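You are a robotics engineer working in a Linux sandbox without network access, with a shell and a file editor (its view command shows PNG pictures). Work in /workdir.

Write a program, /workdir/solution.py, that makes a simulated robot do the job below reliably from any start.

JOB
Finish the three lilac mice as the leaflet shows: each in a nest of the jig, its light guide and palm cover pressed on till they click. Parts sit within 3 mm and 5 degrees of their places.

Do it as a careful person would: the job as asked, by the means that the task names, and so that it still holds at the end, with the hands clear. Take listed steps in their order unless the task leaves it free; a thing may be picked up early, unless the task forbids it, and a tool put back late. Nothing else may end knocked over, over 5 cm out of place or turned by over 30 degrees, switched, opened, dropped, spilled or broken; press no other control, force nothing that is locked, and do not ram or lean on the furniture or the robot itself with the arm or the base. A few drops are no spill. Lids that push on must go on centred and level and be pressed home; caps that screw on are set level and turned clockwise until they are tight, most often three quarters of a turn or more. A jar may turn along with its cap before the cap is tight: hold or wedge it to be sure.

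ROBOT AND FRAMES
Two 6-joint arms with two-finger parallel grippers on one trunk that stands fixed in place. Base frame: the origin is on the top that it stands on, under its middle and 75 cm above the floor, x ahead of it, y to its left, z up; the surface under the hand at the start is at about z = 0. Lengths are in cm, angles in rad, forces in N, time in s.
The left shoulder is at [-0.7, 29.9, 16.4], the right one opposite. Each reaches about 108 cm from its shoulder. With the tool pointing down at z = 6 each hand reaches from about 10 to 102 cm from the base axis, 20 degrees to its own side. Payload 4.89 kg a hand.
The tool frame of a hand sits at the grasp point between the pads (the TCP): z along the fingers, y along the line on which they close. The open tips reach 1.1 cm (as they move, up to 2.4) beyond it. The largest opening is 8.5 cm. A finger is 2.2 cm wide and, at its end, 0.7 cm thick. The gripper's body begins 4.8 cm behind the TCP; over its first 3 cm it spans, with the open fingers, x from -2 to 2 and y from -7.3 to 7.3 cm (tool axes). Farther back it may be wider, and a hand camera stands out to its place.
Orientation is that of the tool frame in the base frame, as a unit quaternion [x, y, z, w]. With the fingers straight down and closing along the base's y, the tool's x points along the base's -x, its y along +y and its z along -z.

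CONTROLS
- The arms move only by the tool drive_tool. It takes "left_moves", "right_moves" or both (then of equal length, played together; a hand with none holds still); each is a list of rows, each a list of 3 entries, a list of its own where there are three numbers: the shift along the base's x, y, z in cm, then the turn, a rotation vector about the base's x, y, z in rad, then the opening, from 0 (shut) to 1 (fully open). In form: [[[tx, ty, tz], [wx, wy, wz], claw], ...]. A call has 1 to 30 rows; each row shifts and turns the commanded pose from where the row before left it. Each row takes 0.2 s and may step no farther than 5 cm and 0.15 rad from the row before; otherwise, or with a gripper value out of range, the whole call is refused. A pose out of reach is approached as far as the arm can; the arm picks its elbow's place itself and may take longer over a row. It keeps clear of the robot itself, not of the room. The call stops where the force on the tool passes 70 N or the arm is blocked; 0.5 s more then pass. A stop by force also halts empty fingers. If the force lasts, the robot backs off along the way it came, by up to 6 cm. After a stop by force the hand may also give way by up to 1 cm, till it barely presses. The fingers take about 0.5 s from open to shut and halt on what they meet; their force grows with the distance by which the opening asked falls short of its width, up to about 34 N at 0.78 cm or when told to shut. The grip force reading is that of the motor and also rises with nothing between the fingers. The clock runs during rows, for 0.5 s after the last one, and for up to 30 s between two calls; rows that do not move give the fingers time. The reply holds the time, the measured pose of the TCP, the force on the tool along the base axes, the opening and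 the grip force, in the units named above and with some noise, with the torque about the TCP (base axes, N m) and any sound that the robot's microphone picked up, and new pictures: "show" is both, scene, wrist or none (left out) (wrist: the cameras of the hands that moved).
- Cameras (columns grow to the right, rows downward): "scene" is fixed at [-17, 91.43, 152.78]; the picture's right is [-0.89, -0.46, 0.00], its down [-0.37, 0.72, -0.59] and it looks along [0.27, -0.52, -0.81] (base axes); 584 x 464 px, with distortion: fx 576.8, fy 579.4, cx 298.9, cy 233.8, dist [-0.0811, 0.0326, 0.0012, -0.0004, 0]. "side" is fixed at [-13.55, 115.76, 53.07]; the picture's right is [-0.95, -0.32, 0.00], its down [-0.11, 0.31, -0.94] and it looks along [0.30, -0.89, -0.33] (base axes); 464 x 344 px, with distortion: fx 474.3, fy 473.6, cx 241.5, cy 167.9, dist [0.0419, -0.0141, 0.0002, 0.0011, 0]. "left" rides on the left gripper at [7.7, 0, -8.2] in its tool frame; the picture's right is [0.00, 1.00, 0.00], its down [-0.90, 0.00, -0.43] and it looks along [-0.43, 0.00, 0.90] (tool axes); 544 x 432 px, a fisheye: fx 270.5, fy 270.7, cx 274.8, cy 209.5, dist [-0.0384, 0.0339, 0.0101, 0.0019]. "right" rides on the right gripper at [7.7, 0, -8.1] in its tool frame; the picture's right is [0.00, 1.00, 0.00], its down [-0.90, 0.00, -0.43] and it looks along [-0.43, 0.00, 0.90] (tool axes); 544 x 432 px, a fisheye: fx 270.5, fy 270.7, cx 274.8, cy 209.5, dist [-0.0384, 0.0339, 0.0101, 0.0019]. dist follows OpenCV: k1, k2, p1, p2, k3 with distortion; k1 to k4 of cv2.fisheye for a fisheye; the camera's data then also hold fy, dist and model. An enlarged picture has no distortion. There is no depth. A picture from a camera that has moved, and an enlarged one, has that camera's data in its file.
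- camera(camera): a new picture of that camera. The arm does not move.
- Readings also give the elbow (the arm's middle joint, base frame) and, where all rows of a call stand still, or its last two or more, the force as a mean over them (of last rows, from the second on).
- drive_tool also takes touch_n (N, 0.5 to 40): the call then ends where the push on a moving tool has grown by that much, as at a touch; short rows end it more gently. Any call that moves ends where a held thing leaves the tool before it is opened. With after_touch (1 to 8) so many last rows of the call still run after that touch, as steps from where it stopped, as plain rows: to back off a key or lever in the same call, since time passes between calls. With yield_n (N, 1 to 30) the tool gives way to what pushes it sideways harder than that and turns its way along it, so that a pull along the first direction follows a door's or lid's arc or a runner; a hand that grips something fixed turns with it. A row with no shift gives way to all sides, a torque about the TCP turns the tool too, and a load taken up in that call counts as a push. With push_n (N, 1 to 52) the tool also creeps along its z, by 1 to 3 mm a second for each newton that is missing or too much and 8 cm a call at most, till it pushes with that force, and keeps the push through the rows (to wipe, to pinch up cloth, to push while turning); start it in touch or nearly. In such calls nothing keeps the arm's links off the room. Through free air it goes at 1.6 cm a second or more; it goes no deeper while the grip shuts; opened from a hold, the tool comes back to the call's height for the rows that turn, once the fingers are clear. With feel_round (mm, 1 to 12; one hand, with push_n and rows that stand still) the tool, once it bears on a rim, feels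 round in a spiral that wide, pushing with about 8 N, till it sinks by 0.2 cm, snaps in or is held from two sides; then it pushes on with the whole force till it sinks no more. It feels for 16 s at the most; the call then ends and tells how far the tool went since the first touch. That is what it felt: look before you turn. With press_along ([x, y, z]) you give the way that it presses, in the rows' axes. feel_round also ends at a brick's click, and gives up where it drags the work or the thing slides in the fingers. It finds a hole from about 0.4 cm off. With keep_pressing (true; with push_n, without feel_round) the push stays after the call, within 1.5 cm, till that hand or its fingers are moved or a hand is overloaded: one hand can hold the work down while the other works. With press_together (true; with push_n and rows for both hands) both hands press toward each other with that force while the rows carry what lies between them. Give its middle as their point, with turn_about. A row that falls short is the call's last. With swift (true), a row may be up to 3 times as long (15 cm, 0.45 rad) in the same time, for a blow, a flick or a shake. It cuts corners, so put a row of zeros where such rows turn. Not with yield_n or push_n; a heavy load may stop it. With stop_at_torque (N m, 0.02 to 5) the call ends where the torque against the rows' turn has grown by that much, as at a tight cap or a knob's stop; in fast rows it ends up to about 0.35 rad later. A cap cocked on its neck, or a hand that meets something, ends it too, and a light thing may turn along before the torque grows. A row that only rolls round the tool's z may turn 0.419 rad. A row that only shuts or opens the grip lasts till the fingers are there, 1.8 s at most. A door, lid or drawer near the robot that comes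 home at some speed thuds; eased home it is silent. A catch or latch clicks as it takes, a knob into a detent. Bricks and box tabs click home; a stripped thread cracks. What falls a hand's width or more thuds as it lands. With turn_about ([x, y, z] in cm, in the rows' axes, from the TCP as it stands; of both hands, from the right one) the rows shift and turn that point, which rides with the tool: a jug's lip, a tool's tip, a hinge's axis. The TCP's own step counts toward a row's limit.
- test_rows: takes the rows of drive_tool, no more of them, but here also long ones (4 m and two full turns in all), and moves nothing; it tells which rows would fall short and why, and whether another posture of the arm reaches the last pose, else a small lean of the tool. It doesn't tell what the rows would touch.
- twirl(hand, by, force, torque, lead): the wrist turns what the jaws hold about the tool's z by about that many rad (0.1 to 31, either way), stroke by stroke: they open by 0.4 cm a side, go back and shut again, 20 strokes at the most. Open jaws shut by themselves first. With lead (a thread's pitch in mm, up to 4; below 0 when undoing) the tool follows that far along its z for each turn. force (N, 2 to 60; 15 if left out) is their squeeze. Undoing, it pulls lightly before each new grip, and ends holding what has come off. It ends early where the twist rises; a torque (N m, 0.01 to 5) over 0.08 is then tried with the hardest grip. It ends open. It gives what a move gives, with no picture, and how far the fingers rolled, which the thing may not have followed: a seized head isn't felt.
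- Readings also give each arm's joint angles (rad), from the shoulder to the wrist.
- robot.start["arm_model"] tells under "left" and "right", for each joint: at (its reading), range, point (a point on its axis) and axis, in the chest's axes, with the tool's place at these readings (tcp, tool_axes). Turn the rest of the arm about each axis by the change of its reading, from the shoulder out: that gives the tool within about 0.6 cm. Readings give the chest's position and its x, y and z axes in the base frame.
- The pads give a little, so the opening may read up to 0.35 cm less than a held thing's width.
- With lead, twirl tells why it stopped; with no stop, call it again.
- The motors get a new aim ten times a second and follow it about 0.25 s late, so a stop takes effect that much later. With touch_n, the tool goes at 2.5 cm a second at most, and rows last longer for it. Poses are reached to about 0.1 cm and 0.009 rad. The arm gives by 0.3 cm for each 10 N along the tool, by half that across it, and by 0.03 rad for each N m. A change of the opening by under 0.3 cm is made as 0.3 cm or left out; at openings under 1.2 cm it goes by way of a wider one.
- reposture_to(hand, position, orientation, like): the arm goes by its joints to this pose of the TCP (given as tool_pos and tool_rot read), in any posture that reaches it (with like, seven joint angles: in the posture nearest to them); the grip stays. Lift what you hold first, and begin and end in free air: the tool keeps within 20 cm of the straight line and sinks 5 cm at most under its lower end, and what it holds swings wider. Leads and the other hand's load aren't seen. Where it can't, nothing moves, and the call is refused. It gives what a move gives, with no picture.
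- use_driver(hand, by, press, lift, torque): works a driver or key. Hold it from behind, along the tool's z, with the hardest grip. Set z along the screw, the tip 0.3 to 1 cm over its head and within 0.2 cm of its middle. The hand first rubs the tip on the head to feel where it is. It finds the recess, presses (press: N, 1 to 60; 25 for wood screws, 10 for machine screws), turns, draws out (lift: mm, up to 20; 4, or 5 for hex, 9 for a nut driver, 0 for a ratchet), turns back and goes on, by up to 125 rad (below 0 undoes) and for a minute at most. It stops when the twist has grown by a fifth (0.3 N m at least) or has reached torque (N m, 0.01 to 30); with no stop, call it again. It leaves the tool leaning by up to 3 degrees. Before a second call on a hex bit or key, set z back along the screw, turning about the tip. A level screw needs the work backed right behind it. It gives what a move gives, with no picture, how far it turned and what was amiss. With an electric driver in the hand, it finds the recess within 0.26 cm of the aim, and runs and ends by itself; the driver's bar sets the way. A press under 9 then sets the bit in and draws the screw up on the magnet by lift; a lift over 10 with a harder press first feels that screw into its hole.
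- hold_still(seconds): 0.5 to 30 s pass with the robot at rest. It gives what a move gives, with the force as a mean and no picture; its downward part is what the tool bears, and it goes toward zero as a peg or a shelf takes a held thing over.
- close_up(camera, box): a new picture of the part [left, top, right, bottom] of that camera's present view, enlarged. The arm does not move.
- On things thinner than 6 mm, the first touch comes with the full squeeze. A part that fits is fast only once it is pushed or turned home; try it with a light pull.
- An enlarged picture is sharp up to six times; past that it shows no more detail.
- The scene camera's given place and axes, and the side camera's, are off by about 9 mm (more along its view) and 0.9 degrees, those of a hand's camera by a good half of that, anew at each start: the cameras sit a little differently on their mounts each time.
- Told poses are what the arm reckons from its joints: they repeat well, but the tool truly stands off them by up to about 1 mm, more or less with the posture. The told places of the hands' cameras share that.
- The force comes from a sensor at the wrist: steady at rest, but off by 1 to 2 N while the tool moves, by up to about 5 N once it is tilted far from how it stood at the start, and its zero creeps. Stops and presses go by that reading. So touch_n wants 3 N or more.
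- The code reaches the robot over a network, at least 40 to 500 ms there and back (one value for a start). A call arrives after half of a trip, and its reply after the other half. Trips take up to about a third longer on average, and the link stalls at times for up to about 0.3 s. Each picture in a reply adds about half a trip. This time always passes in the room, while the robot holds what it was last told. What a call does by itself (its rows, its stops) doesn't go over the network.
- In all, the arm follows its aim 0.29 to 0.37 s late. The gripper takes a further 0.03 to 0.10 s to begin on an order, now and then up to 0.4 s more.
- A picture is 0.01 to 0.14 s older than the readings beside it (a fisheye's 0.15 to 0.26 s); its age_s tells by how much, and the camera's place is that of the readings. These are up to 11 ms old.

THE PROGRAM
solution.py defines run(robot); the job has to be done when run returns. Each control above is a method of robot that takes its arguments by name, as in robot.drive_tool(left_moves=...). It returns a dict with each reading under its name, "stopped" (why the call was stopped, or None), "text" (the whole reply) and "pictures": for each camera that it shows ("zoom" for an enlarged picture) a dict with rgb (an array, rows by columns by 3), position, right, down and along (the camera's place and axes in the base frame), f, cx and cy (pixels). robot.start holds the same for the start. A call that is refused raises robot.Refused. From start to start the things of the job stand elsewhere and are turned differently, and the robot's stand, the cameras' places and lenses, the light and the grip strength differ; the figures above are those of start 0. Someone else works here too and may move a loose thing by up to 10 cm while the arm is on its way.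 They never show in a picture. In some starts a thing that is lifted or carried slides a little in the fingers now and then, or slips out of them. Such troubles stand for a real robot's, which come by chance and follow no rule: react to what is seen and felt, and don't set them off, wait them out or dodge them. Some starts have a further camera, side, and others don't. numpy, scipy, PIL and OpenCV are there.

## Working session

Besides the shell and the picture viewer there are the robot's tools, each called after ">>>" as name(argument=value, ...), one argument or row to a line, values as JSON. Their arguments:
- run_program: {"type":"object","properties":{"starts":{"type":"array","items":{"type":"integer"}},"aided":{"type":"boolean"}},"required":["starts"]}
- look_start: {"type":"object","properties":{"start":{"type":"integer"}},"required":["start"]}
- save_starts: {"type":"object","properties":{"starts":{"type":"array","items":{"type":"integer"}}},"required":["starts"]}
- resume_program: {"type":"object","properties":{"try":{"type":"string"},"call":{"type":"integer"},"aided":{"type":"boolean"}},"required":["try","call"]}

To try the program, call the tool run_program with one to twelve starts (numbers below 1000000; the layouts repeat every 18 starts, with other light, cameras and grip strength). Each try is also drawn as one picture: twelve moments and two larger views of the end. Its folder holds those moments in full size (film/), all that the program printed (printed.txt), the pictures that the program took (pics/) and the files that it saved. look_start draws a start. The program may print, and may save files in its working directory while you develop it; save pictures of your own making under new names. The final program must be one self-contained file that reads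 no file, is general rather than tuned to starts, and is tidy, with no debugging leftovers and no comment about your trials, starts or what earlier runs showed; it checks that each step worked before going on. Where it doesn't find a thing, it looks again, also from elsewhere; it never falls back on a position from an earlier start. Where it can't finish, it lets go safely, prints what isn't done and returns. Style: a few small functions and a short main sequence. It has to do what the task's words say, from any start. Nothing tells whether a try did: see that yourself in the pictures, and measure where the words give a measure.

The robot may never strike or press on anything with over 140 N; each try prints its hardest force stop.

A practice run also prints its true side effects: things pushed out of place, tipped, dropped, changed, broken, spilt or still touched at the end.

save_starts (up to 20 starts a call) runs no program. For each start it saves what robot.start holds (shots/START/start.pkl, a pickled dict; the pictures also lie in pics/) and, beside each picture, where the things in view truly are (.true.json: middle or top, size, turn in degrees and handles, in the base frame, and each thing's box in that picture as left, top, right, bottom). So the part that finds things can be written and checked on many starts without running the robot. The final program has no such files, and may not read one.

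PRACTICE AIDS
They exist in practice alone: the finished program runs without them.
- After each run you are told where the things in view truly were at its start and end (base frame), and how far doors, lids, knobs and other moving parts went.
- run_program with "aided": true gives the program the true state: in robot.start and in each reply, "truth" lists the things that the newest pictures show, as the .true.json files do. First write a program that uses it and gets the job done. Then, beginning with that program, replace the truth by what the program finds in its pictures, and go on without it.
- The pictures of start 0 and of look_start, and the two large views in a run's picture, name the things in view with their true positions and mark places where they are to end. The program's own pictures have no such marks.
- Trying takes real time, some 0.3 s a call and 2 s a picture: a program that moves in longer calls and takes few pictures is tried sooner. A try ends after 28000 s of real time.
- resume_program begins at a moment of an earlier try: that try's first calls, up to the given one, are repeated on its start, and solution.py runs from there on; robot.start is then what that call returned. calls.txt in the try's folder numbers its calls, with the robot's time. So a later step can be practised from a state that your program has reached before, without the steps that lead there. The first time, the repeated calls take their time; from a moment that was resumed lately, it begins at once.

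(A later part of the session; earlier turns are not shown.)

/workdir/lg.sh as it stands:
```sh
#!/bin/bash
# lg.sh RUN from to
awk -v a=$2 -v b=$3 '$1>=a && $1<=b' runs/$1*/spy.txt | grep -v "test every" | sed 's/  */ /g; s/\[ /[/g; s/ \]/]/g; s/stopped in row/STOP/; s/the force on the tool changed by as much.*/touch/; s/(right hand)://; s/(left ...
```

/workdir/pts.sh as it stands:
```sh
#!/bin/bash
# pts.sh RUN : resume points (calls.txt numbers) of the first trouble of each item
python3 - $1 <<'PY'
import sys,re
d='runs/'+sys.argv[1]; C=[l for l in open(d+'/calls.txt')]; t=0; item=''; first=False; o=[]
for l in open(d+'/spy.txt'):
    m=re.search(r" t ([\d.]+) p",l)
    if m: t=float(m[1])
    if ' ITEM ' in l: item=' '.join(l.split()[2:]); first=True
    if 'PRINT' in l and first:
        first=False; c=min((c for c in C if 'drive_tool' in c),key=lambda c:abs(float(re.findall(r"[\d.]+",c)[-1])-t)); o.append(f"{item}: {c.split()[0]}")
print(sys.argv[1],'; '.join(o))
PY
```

>>> run_program(
  starts=[408,409,410,411,412,413,414,415,416,417],
)

```text
start 408: the program ran to its end; ended at 2229 s after 1210 calls; force stops 0; side effects: none; picture: runs/073_start408/film.png
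truly, at the start (base frame, cm): bare lilac mouse middle [45.4, 12.5, 1.9], turned -81.0 degrees; bare lilac mouse middle [34.3, 25.1, 1.9], turned -80.0 degrees; bare lilac mouse middle [41.5, 39.0, 1.9], turned -72.0 degrees; pink light guide middle [28.8, -33.8, 1.6], turned -90.0 degrees; lilac palm cover middle [28.2, -42.4, 1.6], turned -92.0 degrees; pink light guide middle [37.0, -33.8, 1.6], turned -90.0 degrees; lilac palm cover middle [35.5, -44.1, 1.6], turned -84.0 degrees; pink light guide middle [45.2, -33.8, 1.6], turned -90.0 degrees; lilac palm cover middle [44.3, -43.0, 1.6], turned -60.0 degrees; leaflet middle [64.5, -17.3, 13.3], turned -87.0 degrees; yellow thumb button middle [44.6, 9.3, 2.2], slid to -0.0 (shut 0.0, open 0.1); yellow speed button middle [44.4, 12.4, 3.4], slid to -0.0 (shut 0.0, open 0.1); left mouse button middle [43.1, 10.3, 2.7], turned to -0.0 degrees (shut 0.0, open 1.0); scroll wheel middle [42.0, 12.0, 2.4], turned to -0.0 degrees (shut 0.0, open 360.0); right mouse button middle [42.5, 13.9, 2.7], turned to -0.0 degrees (shut 0.0, open 1.0); brass weight middle [43.0, -80.0, 0.8], turned -90.0 degrees
truly, at the end (base frame, cm): bare lilac mouse middle [37.7, -19.9, 2.9], turned -90.0 degrees; bare lilac mouse middle [37.7, -10.0, 2.9], turned -89.0 degrees; bare lilac mouse middle [37.6, 0.1, 2.9], turned -90.0 degrees; pink light guide middle [25.1, -17.9, 0.2], turned 131.0 degrees; lilac palm cover middle [41.5, 0.1, 3.4], turned -89.0 degrees; pink light guide middle [38.7, 0.1, 3.8], turned 90.0 degrees; lilac palm cover middle [41.6, -9.9, 3.4], turned -90.0 degrees; pink light guide middle [38.8, -19.9, 3.8], turned -90.0 degrees; lilac palm cover middle [41.6, -19.9, 3.4], turned -89.0 degrees; yellow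 speed button middle [36.7, 0.1, 4.4], slid to -0.0 (shut 0.0, open 0.1); left mouse button middle [35.0, -1.8, 3.7], turned to -0.0 degrees (shut 0.0, open 1.0); right mouse button middle [35.0, 1.9, 3.7], turned to -0.0 degrees (shut 0.0, open 1.0); yellow thumb button middle [36.4, -3.0, 3.2], slid to -0.0 (shut 0.0, open 0.1); yellow speed button middle [36.8, -10.0, 4.4], slid to -0.0 (shut 0.0, open 0.1); scroll wheel middle [34.2, 0.0, 3.4], turned to -0.0 degrees (shut 0.0, open 360.0); right mouse button middle [35.0, -8.2, 3.7], turned to -0.0 degrees (shut 0.0, open 1.0)
truly, parts that move: yellow thumb button slides from 0 (shut) to 1 (open) mm: -0 at the start, -0 to -0 on the way, -0 at the end; yellow speed button slides from 0 (shut) to 1 (open) mm: -0 at the start, -0 to -0 on the way, -0 at the end; left mouse button turns from 0 (shut) to 1 (open) degrees: -0 at the start, -0 to -0 on the way, -0 at the end; scroll wheel turns from 0 (shut) to 360 (open) degrees: -0 at the start, -0 to 10.5 on the way, -0 at the end; right mouse button turns from 0 (shut) to 1 (open) degrees: -0 at the start, -0 to -0 on the way, -0 at the end; right mouse button turns from 0 (shut) to 1 (open) degrees: -0 at the start, -0 to -0 on the way, -0 at the end; right mouse button turns from 0 (shut) to 1 (open) degrees: -0 at the start, -0 to -0 on the way, -0 at the end; left mouse button turns from 0 (shut) to 1 (open) degrees: -0 at the start, -0 to -0 on the way, -0 at the end
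251 fallen guide was not gripped.
280 fallen guide was not gripped.
310 fallen guide was not gripped.
339 fallen guide was not gripped.
369 fallen guide was not gripped.
398 fallen guide was not gripped.
427 fallen guide was not gripped.
456 fallen guide was not gripped.
486 fallen guide was not gripped.
516 fallen guide was not gripped.
546 fallen guide was not gripped.
573 fallen guide was not gripped.
600 fallen guide was not gripped.
629 fallen guide was not gripped.
659 fallen guide was not gripped.
663 FAILED guide 0
711 fallen guide was not gripped.
calls 1210 pics 240 t 2229.2 real 1552

start 409: the program ran to its end; ended at 1339 s after 739 calls; force stops 0; side effects: none; picture: runs/073_start409/film.png
truly, at the start (base frame, cm): bare lilac mouse middle [5.2, 18.4, 1.9], turned 88.0 degrees; bare lilac mouse middle [21.7, 42.6, 1.9], turned -100.0 degrees; bare lilac mouse middle [29.9, 54.7, 1.9], turned -75.0 degrees; pink light guide middle [18.8, -18.8, 1.6], turned -90.0 degrees; lilac palm cover middle [18.7, -29.3, 1.6], turned -95.0 degrees; pink light guide middle [27.0, -18.8, 1.6], turned -90.0 degrees; lilac palm cover middle [26.1, -29.3, 1.6], turned -87.0 degrees; pink light guide middle [35.2, -18.8, 1.6], turned -90.0 degrees; lilac palm cover middle [35.7, -29.2, 1.6], turned -85.0 degrees; leaflet middle [56.2, 5.3, 13.3], turned -87.0 degrees
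truly, at the end (base frame, cm): bare lilac mouse middle [27.7, 15.0, 2.9], turned -90.0 degrees; bare lilac mouse middle [27.7, -4.9, 2.9], turned -90.0 degrees; bare lilac mouse middle [27.6, 4.9, 2.9], turned -89.0 degrees; pink light guide middle [28.8, 15.0, 3.8], turned -90.0 degrees; lilac palm cover middle [31.6, 15.0, 3.4], turned -90.0 degrees; pink light guide middle [28.7, 4.9, 3.8], turned -88.0 degrees; lilac palm cover middle [31.5, 4.9, 3.4], turned -87.0 degrees; pink light guide middle [28.7, -4.9, 3.8], turned -89.0 degrees; lilac palm cover middle [31.5, -4.9, 3.4], turned -91.0 degrees; yellow speed button middle [26.8, 15.0, 4.4], slid to -0.0 (shut 0.0, open 0.1); left mouse button middle [25.1, 13.2, 3.7], turned to -0.0 degrees (shut 0.0, open 1.0); right mouse button middle [25.1, 16.8, 3.7], turned to -0.0 degrees (shut 0.0, open 1.0); yellow thumb button middle [26.5, 11.9, 3.2], slid to -0.0 (shut 0.0, open 0.1); scroll wheel middle [24.3, 15.0, 3.4], turned to 0.0 degrees (shut 0.0, open 360.0); yellow speed button middle [26.6, 4.9, 4.4], slid to -0.0 (shut 0.0, open 0.1); right mouse button middle [24.9, 6.6, 3.7], turned to -0.0 degrees (shut 0.0, open 1.0)
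truly, parts that move: yellow speed button slides from 0 (shut) to 1 (open) mm: -0 at the start, -0 to -0 on the way, -0 at the end; yellow thumb button slides from 0 (shut) to 1 (open) mm: -0 at the start, -0 to -0 on the way, -0 at the end; left mouse button turns from 0 (shut) to 1 (open) degrees: -0 at the start, -0 to -0 on the way, -0 at the end; scroll wheel turns from 0 (shut) to 360 (open) degrees: -0 at the start, -0 to -0 on the way, 0 at the end; right mouse button turns from 0 (shut) to 1 (open) degrees: -0 at the start, -0 to -0 on the way, -0 at the end; left mouse button turns from 0 (shut) to 1 (open) degrees: -0 at the start, -0 to -0 on the way, -0 at the end; left mouse button turns from 0 (shut) to 1 (open) degrees: -0 at the start, -0 to -0 on the way, -0 at the end; right mouse button turns from 0 (shut) to 1 (open) degrees: -0 at the start, -0 to -0 on the way, -0 at the end
calls 739 pics 138 t 1339.0 real 1046

start 410: the program ran to its end; ended at 1754 s after 761 calls; force stops 0; side effects: none; picture: runs/073_start410/film.png
truly, at the start (base frame, cm): bare lilac mouse middle [41.3, 20.6, 1.9], turned 35.0 degrees; bare lilac mouse middle [10.9, 0.2, 1.9], turned -166.0 degrees; bare lilac mouse middle [22.6, 37.0, 1.9], turned -34.0 degrees; pink light guide middle [23.8, -28.8, 1.6], turned -90.0 degrees; lilac palm cover middle [22.7, -38.6, 1.6], turned -93.0 degrees; pink light guide middle [32.0, -28.8, 1.6], turned -90.0 degrees; lilac palm cover middle [31.9, -39.3, 1.6], turned -87.0 degrees; pink light guide middle [40.2, -28.8, 1.6], turned -90.0 degrees; lilac palm cover middle [40.3, -38.9, 1.6], turned -88.0 degrees; leaflet middle [60.9, 0.9, 13.3], turned -95.0 degrees; scroll wheel middle [43.2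, 17.7, 2.4], turned to -0.0 degrees (shut 0.0, open 360.0); left mouse button middle [44.3, 19.4, 2.7], turned to -0.0 degrees (shut 0.0, open 1.0); right mouse button middle [41.3, 17.4, 2.7], turned to -0.0 degrees (shut 0.0, open 1.0); yellow speed button middle [41.8, 19.8, 3.4], slid to -0.0 (shut 0.0, open 0.1)
truly, at the end (base frame, cm): bare lilac mouse middle [32.7, -14.9, 2.9], turned -90.0 degrees; bare lilac mouse middle [32.7, 5.2, 2.9], turned -90.0 degrees; bare lilac mouse middle [32.7, -5.2, 2.9], turned -91.0 degrees; pink light guide middle [33.8, 5.2, 3.8], turned 90.0 degrees; lilac palm cover middle [36.6, 5.2, 3.4], turned -90.0 degrees; pink light guide middle [33.8, -5.2, 3.8], turned -91.0 degrees; lilac palm cover middle [36.6, -5.2, 3.4], turned -91.0 degrees; pink light guide middle [33.7, -15.0, 3.8], turned -90.0 degrees; lilac palm cover middle [36.5, -15.0, 3.4], turned -90.0 degrees; yellow speed button middle [31.8, 5.2, 4.4], slid to -0.0 (shut 0.0, open 0.1); right mouse button middle [30.1, 7.1, 3.7], turned to -0.0 degrees (shut 0.0, open 1.0); left mouse button middle [30.1, 3.4, 3.7], turned to -0.0 degrees (shut 0.0, open 1.0); yellow thumb button middle [31.5, 2.1, 3.2], slid to -0.0 (shut 0.0, open 0.1); scroll wheel middle [29.3, 5.2, 3.4], turned to 0.0 degrees (shut 0.0, open 360.0); yellow speed button middle [31.8, -5.2, 4.4], slid to -0.0 (shut 0.0, open 0.1); right mouse button middle [30.1, -3.3, 3.7], turned to -0.0 degrees (shut 0.0, open 1.0)
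truly, parts that move: scroll wheel turns from 0 (shut) to 360 (open) degrees: -0 at the start, -0 to -0 on the way, 0 at the end; left mouse button turns from 0 (shut) to 1 (open) degrees: -0 at the start, -0 to -0 on the way, -0 at the end; right mouse button turns from 0 (shut) to 1 (open) degrees: -0 at the start, -0 to -0 on the way, -0 at the end; yellow speed button slides from 0 (shut) to 1 (open) mm: -0 at the start, -0 to -0 on the way, -0 at the end; left mouse button turns from 0 (shut) to 1 (open) degrees: -0 at the start, -0 to -0 on the way, -0 at the end; yellow thumb button slides from 0 (shut) to 1 (open) mm: -0 at the start, -0 to 0.8 on the way, -0 at the end; left mouse button turns from 0 (shut) to 1 (open) degrees: -0 at the start, -0 to -0 on the way, -0 at the end; right mouse button turns from 0 (shut) to 1 (open) degrees: -0 at the start, -0 to -0 on the way, -0 at the end
397 guide is not there.
426 fallen guide was not gripped.
calls 761 pics 142 t 1753.4 real 1200

start 411: the program ran to its end; ended at 2294 s after 1130 calls; force stops 0; side effects: none; picture: runs/073_start411/film.png
truly, at the start (base frame, cm): bare lilac mouse middle [34.0, 19.2, 1.9], turned -112.0 degrees; bare lilac mouse middle [13.7, 26.8, 1.9], turned 94.0 degrees; bare lilac mouse middle [40.3, 39.0, 1.9], turned -158.0 degrees; pink light guide middle [18.8, -28.8, 1.6], turned -90.0 degrees; lilac palm cover middle [19.2, -39.2, 1.6], turned -94.0 degrees; pink light guide middle [27.0, -28.8, 1.6], turned -90.0 degrees; lilac palm cover middle [27.4, -38.8, 1.6], turned -96.0 degrees; pink light guide middle [35.2, -28.8, 1.6], turned -90.0 degrees; lilac palm cover middle [35.1, -39.3, 1.6], turned -84.0 degrees; leaflet middle [54.0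, -2.2, 13.3], turned -92.0 degrees; yellow speed button middle [33.1, 19.5, 3.4], slid to -0.0 (shut 0.0, open 0.1); yellow thumb button middle [31.6, 16.8, 2.2], slid to -0.0 (shut 0.0, open 0.1); left mouse button middle [30.8, 18.5, 2.7], turned to -0.0 degrees (shut 0.0, open 1.0); right mouse button middle [32.2, 21.9, 2.7], turned to -0.0 degrees (shut 0.0, open 1.0); scroll wheel middle [30.8, 20.5, 2.4], turned to -0.0 degrees (shut 0.0, open 360.0)
truly, at the end (base frame, cm): bare lilac mouse middle [27.6, -15.1, 2.9], turned -90.0 degrees; bare lilac mouse middle [27.6, 4.9, 2.9], turned -90.0 degrees; bare lilac mouse middle [27.6, -4.9, 2.9], turned -88.0 degrees; pink light guide middle [28.7, 4.9, 3.8], turned -90.0 degrees; lilac palm cover middle [31.4, 4.9, 3.4], turned -89.0 degrees; pink light guide middle [28.7, -4.8, 3.8], turned 92.0 degrees; lilac palm cover middle [31.5, -4.8, 3.4], turned -89.0 degrees; pink light guide middle [28.6, -15.1, 3.8], turned 89.0 degrees; lilac palm cover middle [31.4, -15.1, 3.6], turned -93.0 degrees; yellow speed button middle [26.6, 4.9, 4.4], slid to -0.0 (shut 0.0, open 0.1); left mouse button middle [24.9, 3.1, 3.7], turned to -0.0 degrees (shut 0.0, open 1.0); right mouse button middle [24.9, 6.7, 3.7], turned to -0.0 degrees (shut 0.0, open 1.0); yellow speed button middle [26.7, -4.9, 4.4], slid to -0.0 (shut 0.0, open 0.1); yellow thumb button middle [26.3, 1.8, 3.2], slid to -0.0 (shut 0.0, open 0.1); scroll wheel middle [24.1, 4.9, 3.4], turned to -0.0 degrees (shut 0.0, open 360.0); right mouse button middle [24.9, -3.1, 3.7], turned to -0.0 degrees (shut 0.0, open 1.0)
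truly, parts that move: yellow speed button slides from 0 (shut) to 1 (open) mm: -0 at the start, -0 to -0 on the way, -0 at the end; yellow thumb button slides from 0 (shut) to 1 (open) mm: -0 at the start, -0 to -0 on the way, -0 at the end; left mouse button turns from 0 (shut) to 1 (open) degrees: -0 at the start, -0 to -0 on the way, -0 at the end; right mouse button turns from 0 (shut) to 1 (open) degrees: -0 at the start, -0 to -0 on the way, -0 at the end; scroll wheel turns from 0 (shut) to 360 (open) degrees: -0 at the start, -0 to -0 on the way, -0 at the end; right mouse button turns from 0 (shut) to 1 (open) degrees: -0 at the start, -0 to -0 on the way, -0 at the end; right mouse button turns from 0 (shut) to 1 (open) degrees: -0 at the start, -0 to -0 on the way, -0 at the end; right mouse button turns from 0 (shut) to 1 (open) degrees: -0 at the start, -0 to -0 on the way, -0 at the end
547 left : stopped in row 23 (left hand): held thing lef
569 left : stopped in row 6 (left hand): held thing left
588 left : stopped in row 3 (left hand): held thing left
608 left : stopped in row 3 (left hand): held thing left
628 left : stopped in row 3 (left hand): held thing left
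654 left : stopped in row 3 (left hand): held thing left
673 left : stopped in row 3 (left hand): held thing left
693 left : stopped in row 3 (left hand): held thing left
713 left : stopped in row 3 (left hand): held thing left
732 left : stopped in row 3 (left hand): held thing left
751 left : stopped in row 3 (left hand): held thing left
771 left : stopped in row 3 (left hand): held thing left
791 left : stopped in row 3 (left hand): held thing left
810 left : stopped in row 3 (left hand): held thing left
833 palm cover has slipped out.
837 FAILED palm cover -10
calls 1130 pics 208 t 2293.8 real 1666

start 412: the program ran to its end; ended at 1253 s after 648 calls; force stops 0; side effects: none; picture: runs/073_start412/film.png
truly, at the start (base frame, cm): bare lilac mouse middle [13.8, 0.5, 1.9], turned 149.0 degrees; bare lilac mouse middle [38.0, 27.1, 1.9], turned 159.0 degrees; bare lilac mouse middle [39.6, 48.7, 1.9], turned -53.0 degrees; pink light guide middle [28.8, -23.8, 1.6], turned -90.0 degrees; lilac palm cover middle [27.6, -34.0, 1.6], turned -96.0 degrees; pink light guide middle [37.0, -23.8, 1.6], turned -90.0 degrees; lilac palm cover middle [35.9, -32.4, 1.6], turned -92.0 degrees; pink light guide middle [45.2, -23.8, 1.6], turned -90.0 degrees; lilac palm cover middle [44.2, -33.5, 1.6], turned -105.0 degrees; leaflet middle [60.5, 7.1, 13.3], turned -74.0 degrees; yellow speed button middle [38.3, 28.0, 3.4], slid to -0.0 (shut 0.0, open 0.1); right mouse button middle [40.6, 28.9, 2.7], turned to -0.0 degrees (shut 0.0, open 1.0); scroll wheel middle [39.2, 30.3, 2.4], turned to -0.0 degrees (shut 0.0, open 360.0); left mouse button middle [37.2, 30.2, 2.7], turned to -0.0 degrees (shut 0.0, open 1.0); brass weight middle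 [43.0, -70.0, 0.8], turned -90.0 degrees; yellow scroll wheel middle [36.0, -69.5, 1.8], turned -90.0 degrees
truly, at the end (base frame, cm): bare lilac mouse middle [37.7, 10.0, 2.9], turned -89.0 degrees; bare lilac mouse middle [37.6, -10.2, 2.9], turned -90.0 degrees; bare lilac mouse middle [37.7, 0.1, 2.9], turned -89.0 degrees; pink light guide middle [38.7, 10.0, 3.8], turned -89.0 degrees; lilac palm cover middle [41.5, 10.1, 3.4], turned -89.0 degrees; pink light guide middle [38.8, 0.1, 3.8], turned -89.0 degrees; lilac palm cover middle [41.6, 0.2, 3.4], turned -89.0 degrees; pink light guide middle [38.7, -10.2, 3.8], turned -90.0 degrees; lilac palm cover middle [41.5, -10.2, 3.4], turned -90.0 degrees; yellow speed button middle [36.7, 10.0, 4.4], slid to -0.0 (shut 0.0, open 0.1); left mouse button middle [35.0, 8.2, 3.7], turned to -0.0 degrees (shut 0.0, open 1.0); right mouse button middle [35.0, 11.8, 3.7], turned to -0.0 degrees (shut 0.0, open 1.0); leaflet middle [60.5, 7.1, 13.3], turned -74.0 degrees; yellow speed button middle [36.7, 0.1, 4.4], slid to -0.0 (shut 0.0, open 0.1); yellow thumb button middle [36.5, 6.9, 3.2], slid to -0.0 (shut 0.0, open 0.1); scroll wheel middle [34.2, 10.0, 3.4], turned to -0.0 degrees (shut 0.0, open 360.0)
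truly, parts that move: yellow speed button slides from 0 (shut) to 1 (open) mm: -0 at the start, -0 to -0 on the way, -0 at the end; right mouse button turns from 0 (shut) to 1 (open) degrees: -0 at the start, -0 to -0 on the way, -0 at the end; scroll wheel turns from 0 (shut) to 360 (open) degrees: -0 at the start, -0 to -0 on the way, -0 at the end; left mouse button turns from 0 (shut) to 1 (open) degrees: -0 at the start, -0 to -0 on the way, -0 at the end; right mouse button turns from 0 (shut) to 1 (open) degrees: -0 at the start, -0 to -0 on the way, -0 at the end; right mouse button turns from 0 (shut) to 1 (open) degrees: -0 at the start, -0 to -0 on the way, -0 at the end; yellow thumb button slides from 0 (shut) to 1 (open) mm: -0 at the start, -0 to -0 on the way, -0 at the end; right mouse button turns from 0 (shut) to 1 (open) degrees: -0 at the start, -0 to -0 on the way, -0 at the end
355 palm cover is not there.
calls 648 pics 133 t 1252.7 real 906

start 413: the program ran to its end; ended at 2155 s after 1078 calls; force stops 1, the hardest at 70 N; side effects: none; picture: runs/073_start413/film.png
truly, at the start (base frame, cm): bare lilac mouse middle [13.2, -8.8, 1.9], turned -7.0 degrees; bare lilac mouse middle [13.8, 26.4, 1.9], turned 74.0 degrees; bare lilac mouse middle [35.2, 46.3, 1.9], turned 66.0 degrees; pink light guide middle [23.8, -28.8, 1.6], turned -90.0 degrees; lilac palm cover middle [23.5, -39.0, 1.6], turned -92.0 degrees; pink light guide middle [32.0, -28.8, 1.6], turned -90.0 degrees; lilac palm cover middle [31.2, -37.1, 1.6], turned -94.0 degrees; pink light guide middle [40.2, -28.8, 1.6], turned -90.0 degrees; lilac palm cover middle [38.9, -39.1, 1.6], turned -88.0 degrees; leaflet middle [56.0, -9.3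, 13.3], turned -81.0 degrees; brass weight middle [38.0, -75.0, 0.8], turned -90.0 degrees; yellow scroll wheel middle [31.0, -74.5, 1.8], turned -90.0 degrees; yellow thumb button middle [16.1, -10.5, 2.2], slid to -0.0 (shut 0.0, open 0.1); blue click switch middle [24.5, -73.5, 1.6], turned -90.0 degrees; yellow speed button middle [13.1, -9.8, 3.4], slid to -0.0 (shut 0.0, open 0.1); left mouse button middle [14.7, -11.7, 2.7], turned to -0.0 degrees (shut 0.0, open 1.0)
truly, at the end (base frame, cm): bare lilac mouse middle [32.7, 5.1, 2.9], turned -90.0 degrees; bare lilac mouse middle [32.6, -4.9, 2.9], turned -90.0 degrees; bare lilac mouse middle [32.8, -14.9, 2.9], turned -90.0 degrees; pink light guide middle [43.0, 3.7, 0.2], turned -93.0 degrees; lilac palm cover middle [36.6, 5.1, 3.4], turned -90.0 degrees; pink light guide middle [33.7, -4.9, 3.8], turned -90.0 degrees; lilac palm cover middle [36.5, -5.0, 3.4], turned -90.0 degrees; pink light guide middle [33.8, -14.9, 3.8], turned -90.0 degrees; lilac palm cover middle [36.6, -14.9, 3.4], turned -90.0 degrees; yellow speed button middle [31.7, 5.1, 4.4], slid to -0.0 (shut 0.0, open 0.1); right mouse button middle [30.0, 6.9, 3.7], turned to -0.0 degrees (shut 0.0, open 1.0); left mouse button middle [30.0, 3.2, 3.7], turned to -0.0 degrees (shut 0.0, open 1.0); yellow thumb button middle [31.4, 2.0, 3.2], slid to -0.0 (shut 0.0, open 0.1); yellow speed button middle [31.7, -4.9, 4.4], slid to -0.0 (shut 0.0, open 0.1); scroll wheel middle [29.2, 5.1, 3.4], turned to -0.0 degrees (shut 0.0, open 360.0); right mouse button middle [30.0, -3.1, 3.7], turned to -0.0 degrees (shut 0.0, open 1.0)
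truly, parts that move: yellow thumb button slides from 0 (shut) to 1 (open) mm: -0 at the start, -0 to 0.4 on the way, -0 at the end; yellow speed button slides from 0 (shut) to 1 (open) mm: -0 at the start, -0 to -0 on the way, -0 at the end; left mouse button turns from 0 (shut) to 1 (open) degrees: -0 at the start, -0 to -0 on the way, -0 at the end; scroll wheel turns from 0 (shut) to 360 (open) degrees: -0 at the start, -0 to 0.2 on the way, -0 at the end; right mouse button turns from 0 (shut) to 1 (open) degrees: -0 at the start, -0 to -0 on the way, -0 at the end; right mouse button turns from 0 (shut) to 1 (open) degrees: -0 at the start, -0 to -0 on the way, -0 at the end; right mouse button turns from 0 (shut) to 1 (open) degrees: -0 at the start, -0 to -0 on the way, -0 at the end; scroll wheel turns from 0 (shut) to 360 (open) degrees: -0 at the start, -0 to -0 on the way, -0 at the end
106 right : stopped in row 10 (right hand): held thing l
189 guide has slipped out.
234 guide has slipped out.
312 guide has slipped out.
412 fingers find no room beside guide.
441 guide is caught.
615 fingers find no room beside guide.
640 fingers find no room beside guide.
665 fingers find no room beside guide.
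669 FAILED guide 10
782 palm cover lies askew.
calls 1078 pics 212 t 2155.2 real 1456

start 414: the program ran to its end; ended at 1541 s after 822 calls; force stops 0; side effects: none; picture: runs/073_start414/film.png
truly, at the start (base frame, cm): bare lilac mouse middle [26.8, 18.0, 1.9], turned -22.0 degrees; bare lilac mouse middle [42.2, 19.2, 1.9], turned -19.0 degrees; bare lilac mouse middle [23.6, 35.3, 1.9], turned 176.0 degrees; pink light guide middle [28.8, -33.8, 1.6], turned -90.0 degrees; lilac palm cover middle [28.0, -43.6, 1.6], turned -89.0 degrees; pink light guide middle [37.0, -33.8, 1.6], turned -90.0 degrees; lilac palm cover middle [36.7, -42.6, 1.6], turned -92.0 degrees; pink light guide middle [45.2, -33.8, 1.6], turned -90.0 degrees; lilac palm cover middle [45.7, -42.6, 1.6], turned -82.0 degrees; leaflet middle [65.3, -10.2, 13.3], turned -90.0 degrees; left mouse button middle [43.1, 16.1, 2.7], turned to -0.0 degrees (shut 0.0, open 1.0); yellow thumb button middle [44.7, 17.0, 2.2], slid to -0.0 (shut 0.0, open 0.1); yellow speed button middle [41.9, 18.3, 3.4], slid to -0.0 (shut 0.0, open 0.1); scroll wheel middle [41.1, 16.0, 2.4], turned to -0.0 degrees (shut 0.0, open 360.0); right mouse button middle [39.6, 17.3, 2.7], turned to -0.0 degrees (shut 0.0, open 1.0); yellow thumb button middle [29.2, 15.7, 2.2], slid to -0.0 (shut 0.0, open 0.1)
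truly, at the end (base frame, cm): bare lilac mouse middle [37.7, -10.1, 2.9], turned -89.0 degrees; bare lilac mouse middle [37.7, -20.0, 2.9], turned -89.0 degrees; bare lilac mouse middle [37.7, 0.0, 2.9], turned -90.0 degrees; pink light guide middle [38.8, 0.0, 3.8], turned -90.0 degrees; lilac palm cover middle [41.5, -10.0, 3.4], turned -90.0 degrees; pink light guide middle [38.7, -10.1, 3.8], turned 90.0 degrees; lilac palm cover middle [41.6, -20.0, 3.4], turned -89.0 degrees; pink light guide middle [38.8, -20.0, 3.8], turned -88.0 degrees; lilac palm cover middle [41.6, 0.0, 3.4], turned -90.0 degrees; yellow speed button middle [36.8, 0.0, 4.4], slid to -0.0 (shut 0.0, open 0.1); right mouse button middle [35.1, 1.8, 3.7], turned to -0.0 degrees (shut 0.0, open 1.0); left mouse button middle [35.1, -1.8, 3.7], turned to -0.0 degrees (shut 0.0, open 1.0); yellow thumb button middle [36.5, -3.1, 3.2], slid to -0.0 (shut 0.0, open 0.1); scroll wheel middle [34.3, 0.0, 3.4], turned to 0.5 degrees (shut 0.0, open 360.0); yellow speed button middle [36.7, -10.1, 4.4], slid to -0.0 (shut 0.0, open 0.1); right mouse button middle [35.0, -8.3, 3.7], turned to -0.0 degrees (shut 0.0, open 1.0)
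truly, parts that move: left mouse button turns from 0 (shut) to 1 (open) degrees: -0 at the start, -0 to -0 on the way, -0 at the end; yellow thumb button slides from 0 (shut) to 1 (open) mm: -0 at the start, -0 to -0 on the way, -0 at the end; yellow speed button slides from 0 (shut) to 1 (open) mm: -0 at the start, -0 to -0 on the way, -0 at the end; scroll wheel turns from 0 (shut) to 360 (open) degrees: -0 at the start, -0 to 0.5 on the way, 0.5 at the end; right mouse button turns from 0 (shut) to 1 (open) degrees: -0 at the start, -0 to -0 on the way, -0 at the end; right mouse button turns from 0 (shut) to 1 (open) degrees: -0 at the start, -0 to -0 on the way, -0 at the end; right mouse button turns from 0 (shut) to 1 (open) degrees: -0 at the start, -0 to -0 on the way, -0 at the end; right mouse button turns from 0 (shut) to 1 (open) degrees: -0 at the start, -0 to -0 on the way, -0 at the end
518 left : out of reach.
535 left : out of reach.
615 no palm cover was found.
calls 822 pics 157 t 1540.8 real 1116

start 415: the program ran to its end; ended at 1731 s after 858 calls; force stops 0; side effects: none; picture: runs/073_start415/film.png
truly, at the start (base frame, cm): bare lilac mouse middle [31.9, 17.0, 1.9], turned -62.0 degrees; bare lilac mouse middle [18.2, 31.6, 1.9], turned 66.0 degrees; bare lilac mouse middle [37.8, 37.4, 1.9], turned 176.0 degrees; pink light guide middle [23.8, -28.8, 1.6], turned -90.0 degrees; lilac palm cover middle [24.6, -37.3, 1.6], turned -87.0 degrees; pink light guide middle [32.0, -28.8, 1.6], turned -90.0 degrees; lilac palm cover middle [31.9, -37.4, 1.6], turned -93.0 degrees; pink light guide middle [40.2, -28.8, 1.6], turned -90.0 degrees; lilac palm cover middle [39.4, -38.0, 1.6], turned -83.0 degrees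; leaflet middle [58.0, -9.9, 13.3], turned -82.0 degrees; yellow thumb button middle [32.3, 13.7, 2.2], slid to -0.0 (shut 0.0, open 0.1); yellow speed button middle [31.1, 16.5, 3.4], slid to -0.0 (shut 0.0, open 0.1); left mouse button middle [30.4, 14.1, 2.7], turned to -0.0 degrees (shut 0.0, open 1.0); scroll wheel middle [28.9, 15.3, 2.4], turned to -0.0 degrees (shut 0.0, open 360.0); right mouse button middle [28.7, 17.3, 2.7], turned to -0.0 degrees (shut 0.0, open 1.0)
truly, at the end (base frame, cm): bare lilac mouse middle [32.6, -15.2, 2.9], turned -90.0 degrees; bare lilac mouse middle [32.7, 5.1, 2.9], turned -90.0 degrees; bare lilac mouse middle [32.7, -4.9, 2.9], turned -90.0 degrees; pink light guide middle [33.8, 5.1, 3.8], turned -90.0 degrees; lilac palm cover middle [36.6, 5.1, 3.4], turned -90.0 degrees; pink light guide middle [33.8, -4.9, 3.8], turned -91.0 degrees; lilac palm cover middle [36.6, -4.9, 3.4], turned -90.0 degrees; pink light guide middle [33.6, -15.2, 3.8], turned -90.0 degrees; lilac palm cover middle [36.4, -15.2, 3.4], turned -90.0 degrees; yellow speed button middle [31.8, 5.1, 4.4], slid to -0.0 (shut 0.0, open 0.1); right mouse button middle [30.1, 7.0, 3.7], turned to -0.0 degrees (shut 0.0, open 1.0); left mouse button middle [30.1, 3.3, 3.7], turned to -0.0 degrees (shut 0.0, open 1.0); yellow thumb button middle [31.5, 2.0, 3.2], slid to -0.0 (shut 0.0, open 0.1); yellow speed button middle [31.8, -4.9, 4.4], slid to -0.0 (shut 0.0, open 0.1); scroll wheel middle [29.3, 5.1, 3.4], turned to -0.0 degrees (shut 0.0, open 360.0); right mouse button middle [30.1, -3.1, 3.7], turned to -0.0 degrees (shut 0.0, open 1.0)
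truly, parts that move: yellow thumb button slides from 0 (shut) to 1 (open) mm: -0 at the start, -0 to -0 on the way, -0 at the end; yellow speed button slides from 0 (shut) to 1 (open) mm: -0 at the start, -0 to -0 on the way, -0 at the end; left mouse button turns from 0 (shut) to 1 (open) degrees: -0 at the start, -0 to -0 on the way, -0 at the end; scroll wheel turns from 0 (shut) to 360 (open) degrees: -0 at the start, -0 to -0 on the way, -0 at the end; right mouse button turns from 0 (shut) to 1 (open) degrees: -0 at the start, -0 to -0 on the way, -0 at the end; scroll wheel turns from 0 (shut) to 360 (open) degrees: -0 at the start, -0 to -0 on the way, -0 at the end; left mouse button turns from 0 (shut) to 1 (open) degrees: -0 at the start, -0 to -0 on the way, -0 at the end; left mouse button turns from 0 (shut) to 1 (open) degrees: -0 at the start, -0 to -0 on the way, -0 at the end
167 guide has slipped out.
327 guide is not there.
632 left : out of reach.
calls 858 pics 156 t 1731.2 real 1272

start 416: the program ran to its end; ended at 1548 s after 839 calls; force stops 1, the hardest at 70 N; side effects: none; picture: runs/073_start416/film.png
truly, at the start (base frame, cm): bare lilac mouse middle [13.8, 1.0, 1.9], turned -28.0 degrees; bare lilac mouse middle [30.1, 35.3, 1.9], turned -69.0 degrees; bare lilac mouse middle [49.9, 48.2, 1.9], turned 154.0 degrees; pink light guide middle [28.8, -23.8, 1.6], turned -90.0 degrees; lilac palm cover middle [29.3, -33.8, 1.6], turned -95.0 degrees; pink light guide middle [37.0, -23.8, 1.6], turned -90.0 degrees; lilac palm cover middle [36.9, -34.3, 1.6], turned -87.0 degrees; pink light guide middle [45.2, -23.8, 1.6], turned -90.0 degrees; lilac palm cover middle [45.9, -33.3, 1.6], turned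 -92.0 degrees; leaflet middle [65.5, -10.6, 13.3], turned -96.0 degrees; yellow thumb button middle [30.0, 32.0, 2.2], slid to -0.0 (shut 0.0, open 0.1)
truly, at the end (base frame, cm): bare lilac mouse middle [37.7, 0.1, 2.9], turned -90.0 degrees; bare lilac mouse middle [37.7, -10.0, 2.9], turned -89.0 degrees; bare lilac mouse middle [37.7, 10.0, 2.9], turned -89.0 degrees; pink light guide middle [38.8, 10.0, 3.8], turned -90.0 degrees; lilac palm cover middle [41.6, 10.0, 3.4], turned -90.0 degrees; pink light guide middle [38.8, 0.0, 3.8], turned -90.0 degrees; lilac palm cover middle [41.6, 0.0, 3.4], turned -91.0 degrees; pink light guide middle [38.8, -10.0, 3.8], turned -89.0 degrees; lilac palm cover middle [41.6, -9.9, 3.4], turned -89.0 degrees; yellow speed button middle [36.8, 10.0, 4.4], slid to -0.0 (shut 0.0, open 0.1); right mouse button middle [35.0, 11.8, 3.7], turned to -0.0 degrees (shut 0.0, open 1.0); left mouse button middle [35.1, 8.1, 3.7], turned to -0.0 degrees (shut 0.0, open 1.0); yellow thumb button middle [36.5, 6.9, 3.2], slid to -0.0 (shut 0.0, open 0.1); yellow speed button middle [36.8, 0.1, 4.4], slid to -0.0 (shut 0.0, open 0.1); scroll wheel middle [34.3, 9.9, 3.4], turned to -0.0 degrees (shut 0.0, open 360.0); right mouse button middle [35.1, 1.9, 3.7], turned to -0.0 degrees (shut 0.0, open 1.0)
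truly, parts that move: yellow thumb button slides from 0 (shut) to 1 (open) mm: -0 at the start, -0 to -0 on the way, -0 at the end; yellow speed button slides from 0 (shut) to 1 (open) mm: -0 at the start, -0 to -0 on the way, -0 at the end; left mouse button turns from 0 (shut) to 1 (open) degrees: -0 at the start, -0 to -0 on the way, -0 at the end; right mouse button turns from 0 (shut) to 1 (open) degrees: -0 at the start, -0 to -0 on the way, -0 at the end; scroll wheel turns from 0 (shut) to 360 (open) degrees: -0 at the start, -0.2 to 0.2 on the way, -0 at the end; left mouse button turns from 0 (shut) to 1 (open) degrees: -0 at the start, -0 to -0 on the way, -0 at the end; left mouse button turns from 0 (shut) to 1 (open) degrees: -0 at the start, -0 to -0 on the way, -0 at the end; scroll wheel turns from 0 (shut) to 360 (open) degrees: -0 at the start, -0 to -0 on the way, -0 at the end
72 mouse has slipped out.
96 left : stopped in row 5 (left hand): held thing left
calls 839 pics 162 t 1547.9 real 1137

start 417: the program ran to its end; ended at 1522 s after 801 calls; force stops 0; side effects: none; picture: runs/073_start417/film.png
truly, at the start (base frame, cm): bare lilac mouse middle [21.3, 15.9, 1.9], turned -54.0 degrees; bare lilac mouse middle [24.4, 29.7, 1.9], turned -86.0 degrees; bare lilac mouse middle [44.5, 42.4, 1.9], turned -91.0 degrees; pink light guide middle [23.8, -28.8, 1.6], turned -90.0 degrees; lilac palm cover middle [23.7, -39.3, 1.6], turned -95.0 degrees; pink light guide middle [32.0, -28.8, 1.6], turned -90.0 degrees; lilac palm cover middle [32.2, -39.0, 1.6], turned -92.0 degrees; pink light guide middle [40.2, -28.8, 1.6], turned -90.0 degrees; lilac palm cover middle [40.5, -38.0, 1.6], turned -76.0 degrees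; leaflet middle [55.9, 6.8, 13.3], turned -90.0 degrees; brass weight middle [38.0, -75.0, 0.8], turned -90.0 degrees; yellow scroll wheel middle [31.0, -74.5, 1.8], turned -90.0 degrees
truly, at the end (base frame, cm): bare lilac mouse middle [32.7, -5.1, 2.9], turned -88.0 degrees; bare lilac mouse middle [32.6, -15.2, 2.9], turned -90.0 degrees; bare lilac mouse middle [32.6, 4.9, 2.9], turned -88.0 degrees; pink light guide middle [33.7, 5.0, 3.8], turned -89.0 degrees; lilac palm cover middle [36.5, 5.0, 3.4], turned -89.0 degrees; pink light guide middle [33.7, -5.1, 3.8], turned -89.0 degrees; lilac palm cover middle [36.5, -5.0, 3.4], turned -88.0 degrees; pink light guide middle [33.7, -15.2, 3.8], turned -90.0 degrees; lilac palm cover middle [36.5, -15.2, 3.4], turned -91.0 degrees; yellow speed button middle [31.7, 4.9, 4.4], slid to -0.0 (shut 0.0, open 0.1); left mouse button middle [30.0, 3.0, 3.7], turned to -0.0 degrees (shut 0.0, open 1.0); right mouse button middle [29.9, 6.7, 3.7], turned to -0.0 degrees (shut 0.0, open 1.0); yellow thumb button middle [31.5, 1.8, 3.2], slid to -0.0 (shut 0.0, open 0.1); scroll wheel middle [29.2, 4.8, 3.4], turned to 0.0 degrees (shut 0.0, open 360.0); yellow speed button middle [31.7, -5.1, 4.4], slid to -0.0 (shut 0.0, open 0.1); leaflet middle [55.9, 6.8, 13.3], turned -90.0 degrees
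truly, parts that move: yellow speed button slides from 0 (shut) to 1 (open) mm: -0 at the start, -0 to -0 on the way, -0 at the end; left mouse button turns from 0 (shut) to 1 (open) degrees: -0 at the start, -0 to -0 on the way, -0 at the end; right mouse button turns from 0 (shut) to 1 (open) degrees: -0 at the start, -0 to -0 on the way, -0 at the end; scroll wheel turns from 0 (shut) to 360 (open) degrees: -0 at the start, -0 to -0 on the way, 0 at the end; yellow thumb button slides from 0 (shut) to 1 (open) mm: -0 at the start, -0 to -0 on the way, -0 at the end; right mouse button turns from 0 (shut) to 1 (open) degrees: -0 at the start, -0 to -0 on the way, -0 at the end; right mouse button turns from 0 (shut) to 1 (open) degrees: -0 at the start, -0 to -0 on the way, -0 at the end; left mouse button turns from 0 (shut) to 1 (open) degrees: -0 at the start, -0 to -0 on the way, -0 at the end
161 guide has slipped out.
490 left : out of reach.
calls 801 pics 159 t 1521.8 real 1102
```

```bash
cd /workdir; ./lg.sh 073_start408 215 345 150 | grep -E " [IP] |PRINT|STOP|ITEM|DROP" | head -24; echo; ./lg.sh 073_start411 500 612 150 | grep -E " [MRIP] |PRINT|STOP|ITEM|DROP" | head -32; for r in 408 411 413; do ./pts.sh 073_start$r; done
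```

```text
222 PRINT Trying again: the left arm did not arrive: INJECTED light guide.
242 I #53 m=0.86 at [34.94 -9.6 4.32 -3.22 68.48 0.77] up -0.93
244 P room -0.23 level 4.10 open 1.3 sh False hem False hand [34.1 -5.99 6.83 -46.05]
251 PRINT Trying again: the fallen light guide was not gripped.
272 I #60 m=0.93 at [34.91 -9.78 4.26 -2.25 61.78 -1.06] up -0.88
273 P room -0.58 level 4.25 open 1.6 sh True hem False hand [35.02 -7.4 7.33 122.35]
280 PRINT Trying again: the fallen light guide was not gripped.
301 I #67 m=0.83 at [34.88 -9.99 4.32 2.95 72.73 -0.73] up -0.95
302 P room -0.26 level 4.15 open 1.3 sh False hem False hand [33.98 -13.6 6.91 -135.01]
310 PRINT Trying again: the fallen light guide was not gripped.
331 I #73 m=0.86 at [34.9 -9.79 4.28 -2.91 69.5 -2.97] up -0.94
332 P room -0.53 level 4.36 open 1.6 sh True hem False hand [34.95 -12.16 7.39 -125.22]
339 PRINT Trying again: the fallen light guide was not gripped.

504 M seated l mouse #89 m=0.88 at [27.59 4.84 1. 0.21] d [-0.08 -0.16 -0.02 0.26 -0.04 -0.07]
504 ITEM palm cover -10
510 R l palm c #91 m=[1.] at [35.12 -39.28 1.57 6.03 -9.07 0.07]
514 M pick_up l cover #92 m=1.00 at [35.07 -39.33 1.59 5.91] d [-0.05 -0.04 0.03 -0.12 0.14 -0.11]
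517 M pick_up l cover #93 m=1.00 at [35.08 -39.31 1.54 5.96] d [0. 0.02 -0.05 0.05 -0.01 0.03]
524 DROP [5. -10. 9.5]
524 PRINT Trying again: INJECTED.
531 M find l cover #94 m=0.47 NONE at [31.05 -15.05 3.41 -0.04] d [-0.48 -0.05 -0.04 0.01 -4.99 -0.16]
536 R l tipped #96 m=[0.28 0.4] NONE at [22.31 -23.5 3.19 84.37 -39.78 16.85]
537 R l palm c #97 m=[0.98 0.98] at [21.43 -24.65 1.9 176.1 -20.13 3.41]
541 M pick_up l cover #98 m=0.98 at [21.38 -24.7 1.81 176.1] d [0.01 0.05 -0.1 -0.02 0.25 0.38]
543 l 17 {'touch_n': 6} t 1119.5 p [22.84, -24.72, 2.92] F [-0.5, 0.2, 1.9] w 7.52 g 1.0 STOP 15  touch
544 M pick_up l cover #99 m=0.97 at [21.36 -24.71 1.79 176.] d [0.01 0.01 -0.02 -0.15 0.86 0.26]
547 l 30 t 1129.7 p [32.02, -17.96, 10.5] F [-0.6, -0.3, 0.6] w 5.69 g 0.0 STOP 23  the held thing left the tool; the commanded pose is now the measur
547 PRINT Trying again: the left arm did not arrive: STOP 23  the held thing left the tool; the commanded pose is now the measured one.
554 M find l cover #100 m=0.39 NONE at [31.01 -15.18 3.53 -0.26] d [-0.52 -0.18 0.07 -0.21 -4.55 -0.03]
559 R l palm c #102 m=[0.99 0.99] at [33.44 -24.36 1.46 154.33 -11.09 3.53]
563 M pick_up l cover #103 m=0.98 at [33.4 -24.33 1.47 154.38] d [0.04 -0.01 0.01 0.02 0.42 -0.01]
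565 l 17 {'touch_n': 6} t 1165.5 p [34.54, -24.84, 2.69] F [-1.2, -0.5, 2.1] w 7.56 g 0.6 STOP 15  touch
566 M pick_up l cover #104 m=0.97 at [33.37 -24.35 1.41 154.36] d [0.01 0.03 -0.07 -0.07 0.85 0.24]
569 l 30 t 1172.1 p [32.02, -23.55, 10.53] F [-0.5, -0.6, 0.4] w 5.76 g 0.0 STOP 6  the held thing left the tool; the commanded pose is now the measur
569 PRINT Trying again: the left arm did not arrive: STOP 6  the held thing left the tool; the commanded pose is now the measured one.
578 R l tipped #106 m=[0.25 0.76] at [30.65 -24.54 0.55 148.54 26.87 -164.3]
579 R l palm c #107 m=[0.98 0.98] at [30.66 -24.23 1.37 145.16 -11.09 3.4]
583 M pick_up l cover #108 m=0.98 at [30.56 -24.23 1.44 145.07] d [0.09 0.05 0.06 -0.12 0.52 0.18]
585 l 17 {'touch_n': 6} t 1201.9 p [31.55, -24.87, 2.68] F [-0.1, -0.5, 2.2] w 7.52 g 0.3 STOP 15  touch
586 M pick_up l cover #109 m=0.96 at [30.54 -24.2 1.4 144.86] d [0.02 -0.01 -0.05 -0.27 1.07 0.36]
588 l 6 t 1205.9 p [31.55, -24.81, 8.96] F [-0.6, -0.8, -0.2] w 5.72 g 0.0 STOP 3  the held thing left the tool; the commanded pose is now the measure
588 PRINT Trying again: the left arm did not arrive: STOP 3  the held thing left the tool; the commanded pose is now the measured one.
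597 R l tipped #111 m=[0.27 0.65] at [30.81 -22.87 3.41 95.53 32.69 9.93]
598 R l palm c #112 m=[0.96 0.96] at [30.41 -24.12 1.47 145.35 -11.1 3.44]
603 M pick_up l cover #113 m=1.00 at [30.31 -24.13 1.42 145.2] d [0.05 0.07 -0.07 -0.17 0.4 0.05]
073_start408 light guide 0: 222; light guide 10: 685; palm cover -10: 847; palm cover 0: 980; palm cover 10: 1105
073_start411 light guide -10: 228; light guide 0: 363; palm cover -10: 524; palm cover 0: 857; palm cover 10: 993
073_start413 mouse 0: 106; light guide -10: 189; light guide 0: 234; light guide 10: 287; palm cover -10: 689; palm cover 0: 845; palm cover 10: 953
```

```bash
cd /workdir && ./lg.sh 073_start413 255 670 135 | grep -E " [IP] |PRINT|ITEM|DROP" | head -60
```

```text
257 ITEM light guide 10
287 PRINT Trying again: the left arm did not arrive: INJECTED light guide.
312 PRINT Trying again: the light guide has slipped out.
334 I #70 m=0.86 at [42.71 4.28 0.25 9.02 87.39 8.47] up -1.00
335 P room -1.21 level 0.24 open 1.3 sh False hem True hand [41.47 7.81 3.35 -39.48]
341 PRINT Trying again: the light guide had to be slid out first.
358 I #75 m=0.88 at [42.68 4.31 0.26 0.11 87.98 -0.64] up -1.00
359 P room -1.21 level 0.24 open 1.3 sh False hem True hand [41.32 1.02 3.35 20.76]
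365 PRINT Trying again: the light guide had to be slid out first.
382 I #80 m=0.83 at [42.7 4.41 0.26 -8.16 89.12 -8.76] up -1.00
383 P room -1.19 level 0.26 open 1.7 sh False hem True hand [42.13 1.66 3.35 32.61]
389 PRINT Trying again: the light guide had to be slid out first.
406 I #85 m=0.97 at [42.22 4.47 0.78 163.3 72.19 154.58] up -0.95
407 P room 0.50 level 1.35 open 1.3 sh False hem False hand [40.63 7.75 3.35 -31.99]
412 PRINT Trying again: the fingers find no room beside the light guide.
432 I #91 m=0.97 at [42.25 4.47 0.8 163.26 72.25 154.59] up -0.95
433 P room 0.34 level 1.20 open 2.3 sh False hem False hand [41.37 6.69 3.35 -2.69]
441 PRINT Trying again: the light guide is caught.
461 I #97 m=0.98 at [42.65 3.38 0.7 166.79 73.75 166.01] up -0.96
462 P room -0.40 level 1.06 open 1.3 sh False hem True hand [41.26 6.55 4.11 -19.48]
468 PRINT Trying again: the light guide had to be slid out first.
485 I #102 m=0.86 at [42.68 3.44 0.28 5.68 86.66 5.46] up -1.00
486 P room -1.17 level 0.28 open 2.3 sh False hem True hand [42.05 5.79 3.35 -11.8]
492 PRINT Trying again: the light guide had to be slid out first.
509 I #107 m=0.80 at [42.74 3.39 0.23 -11.29 87.24 -11.53] up -1.00
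510 P room -1.23 level 0.22 open 1.3 sh False hem True hand [41.35 0.11 3.35 20.27]
516 PRINT Trying again: the light guide had to be slid out first.
533 I #112 m=0.92 at [42.79 3.66 0.31 -1.5 86.52 0.38] up -1.00
534 P room -0.40 level 0.35 open 1.8 sh False hem True hand [43.35 3.64 2.78 -91.88]
541 PRINT Trying again: the light guide had to be slid out first.
558 I #117 m=0.91 at [42.85 3.65 0.28 -5.43 85.28 -3.55] up -1.00
559 P room -0.40 level 0.35 open 1.9 sh False hem True hand [43.28 2.76 3.32 -99.86]
566 PRINT Trying again: the light guide had to be slid out first.
583 I #122 m=0.94 at [42.83 3.67 0.27 -1.54 87.54 0.59] up -1.00
584 P room -0.40 level 0.29 open 2.0 sh False hem True hand [43.15 5.28 3.35 105.85]
590 PRINT Trying again: the light guide had to be slid out first.
607 I #127 m=0.93 at [42.94 3.7 0.29 -8.36 86.36 -5.39] up -1.00
608 P room 0.33 level 0.33 open 1.8 sh False hem False hand [43.5 3.67 2.51 -92.98]
615 PRINT Trying again: the fingers find no room beside the light guide.
632 I #132 m=0.92 at [42.96 3.71 0.27 -4.67 88.1 -2.56] up -1.00
633 P room 0.37 level 0.29 open 1.8 sh False hem False hand [43.52 3.69 2.42 -92.11]
640 PRINT Trying again: the fingers find no room beside the light guide.
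657 I #137 m=0.89 at [42.95 3.69 0.25 80.28 89.4 82.59] up -1.00
658 P room 0.29 level 0.26 open 1.8 sh False hem False hand [43.5 3.67 2.46 -92.31]
665 PRINT Trying again: the fingers find no room beside the light guide.
669 PRINT FAILED light guide 10
669 ITEM palm cover -10
```

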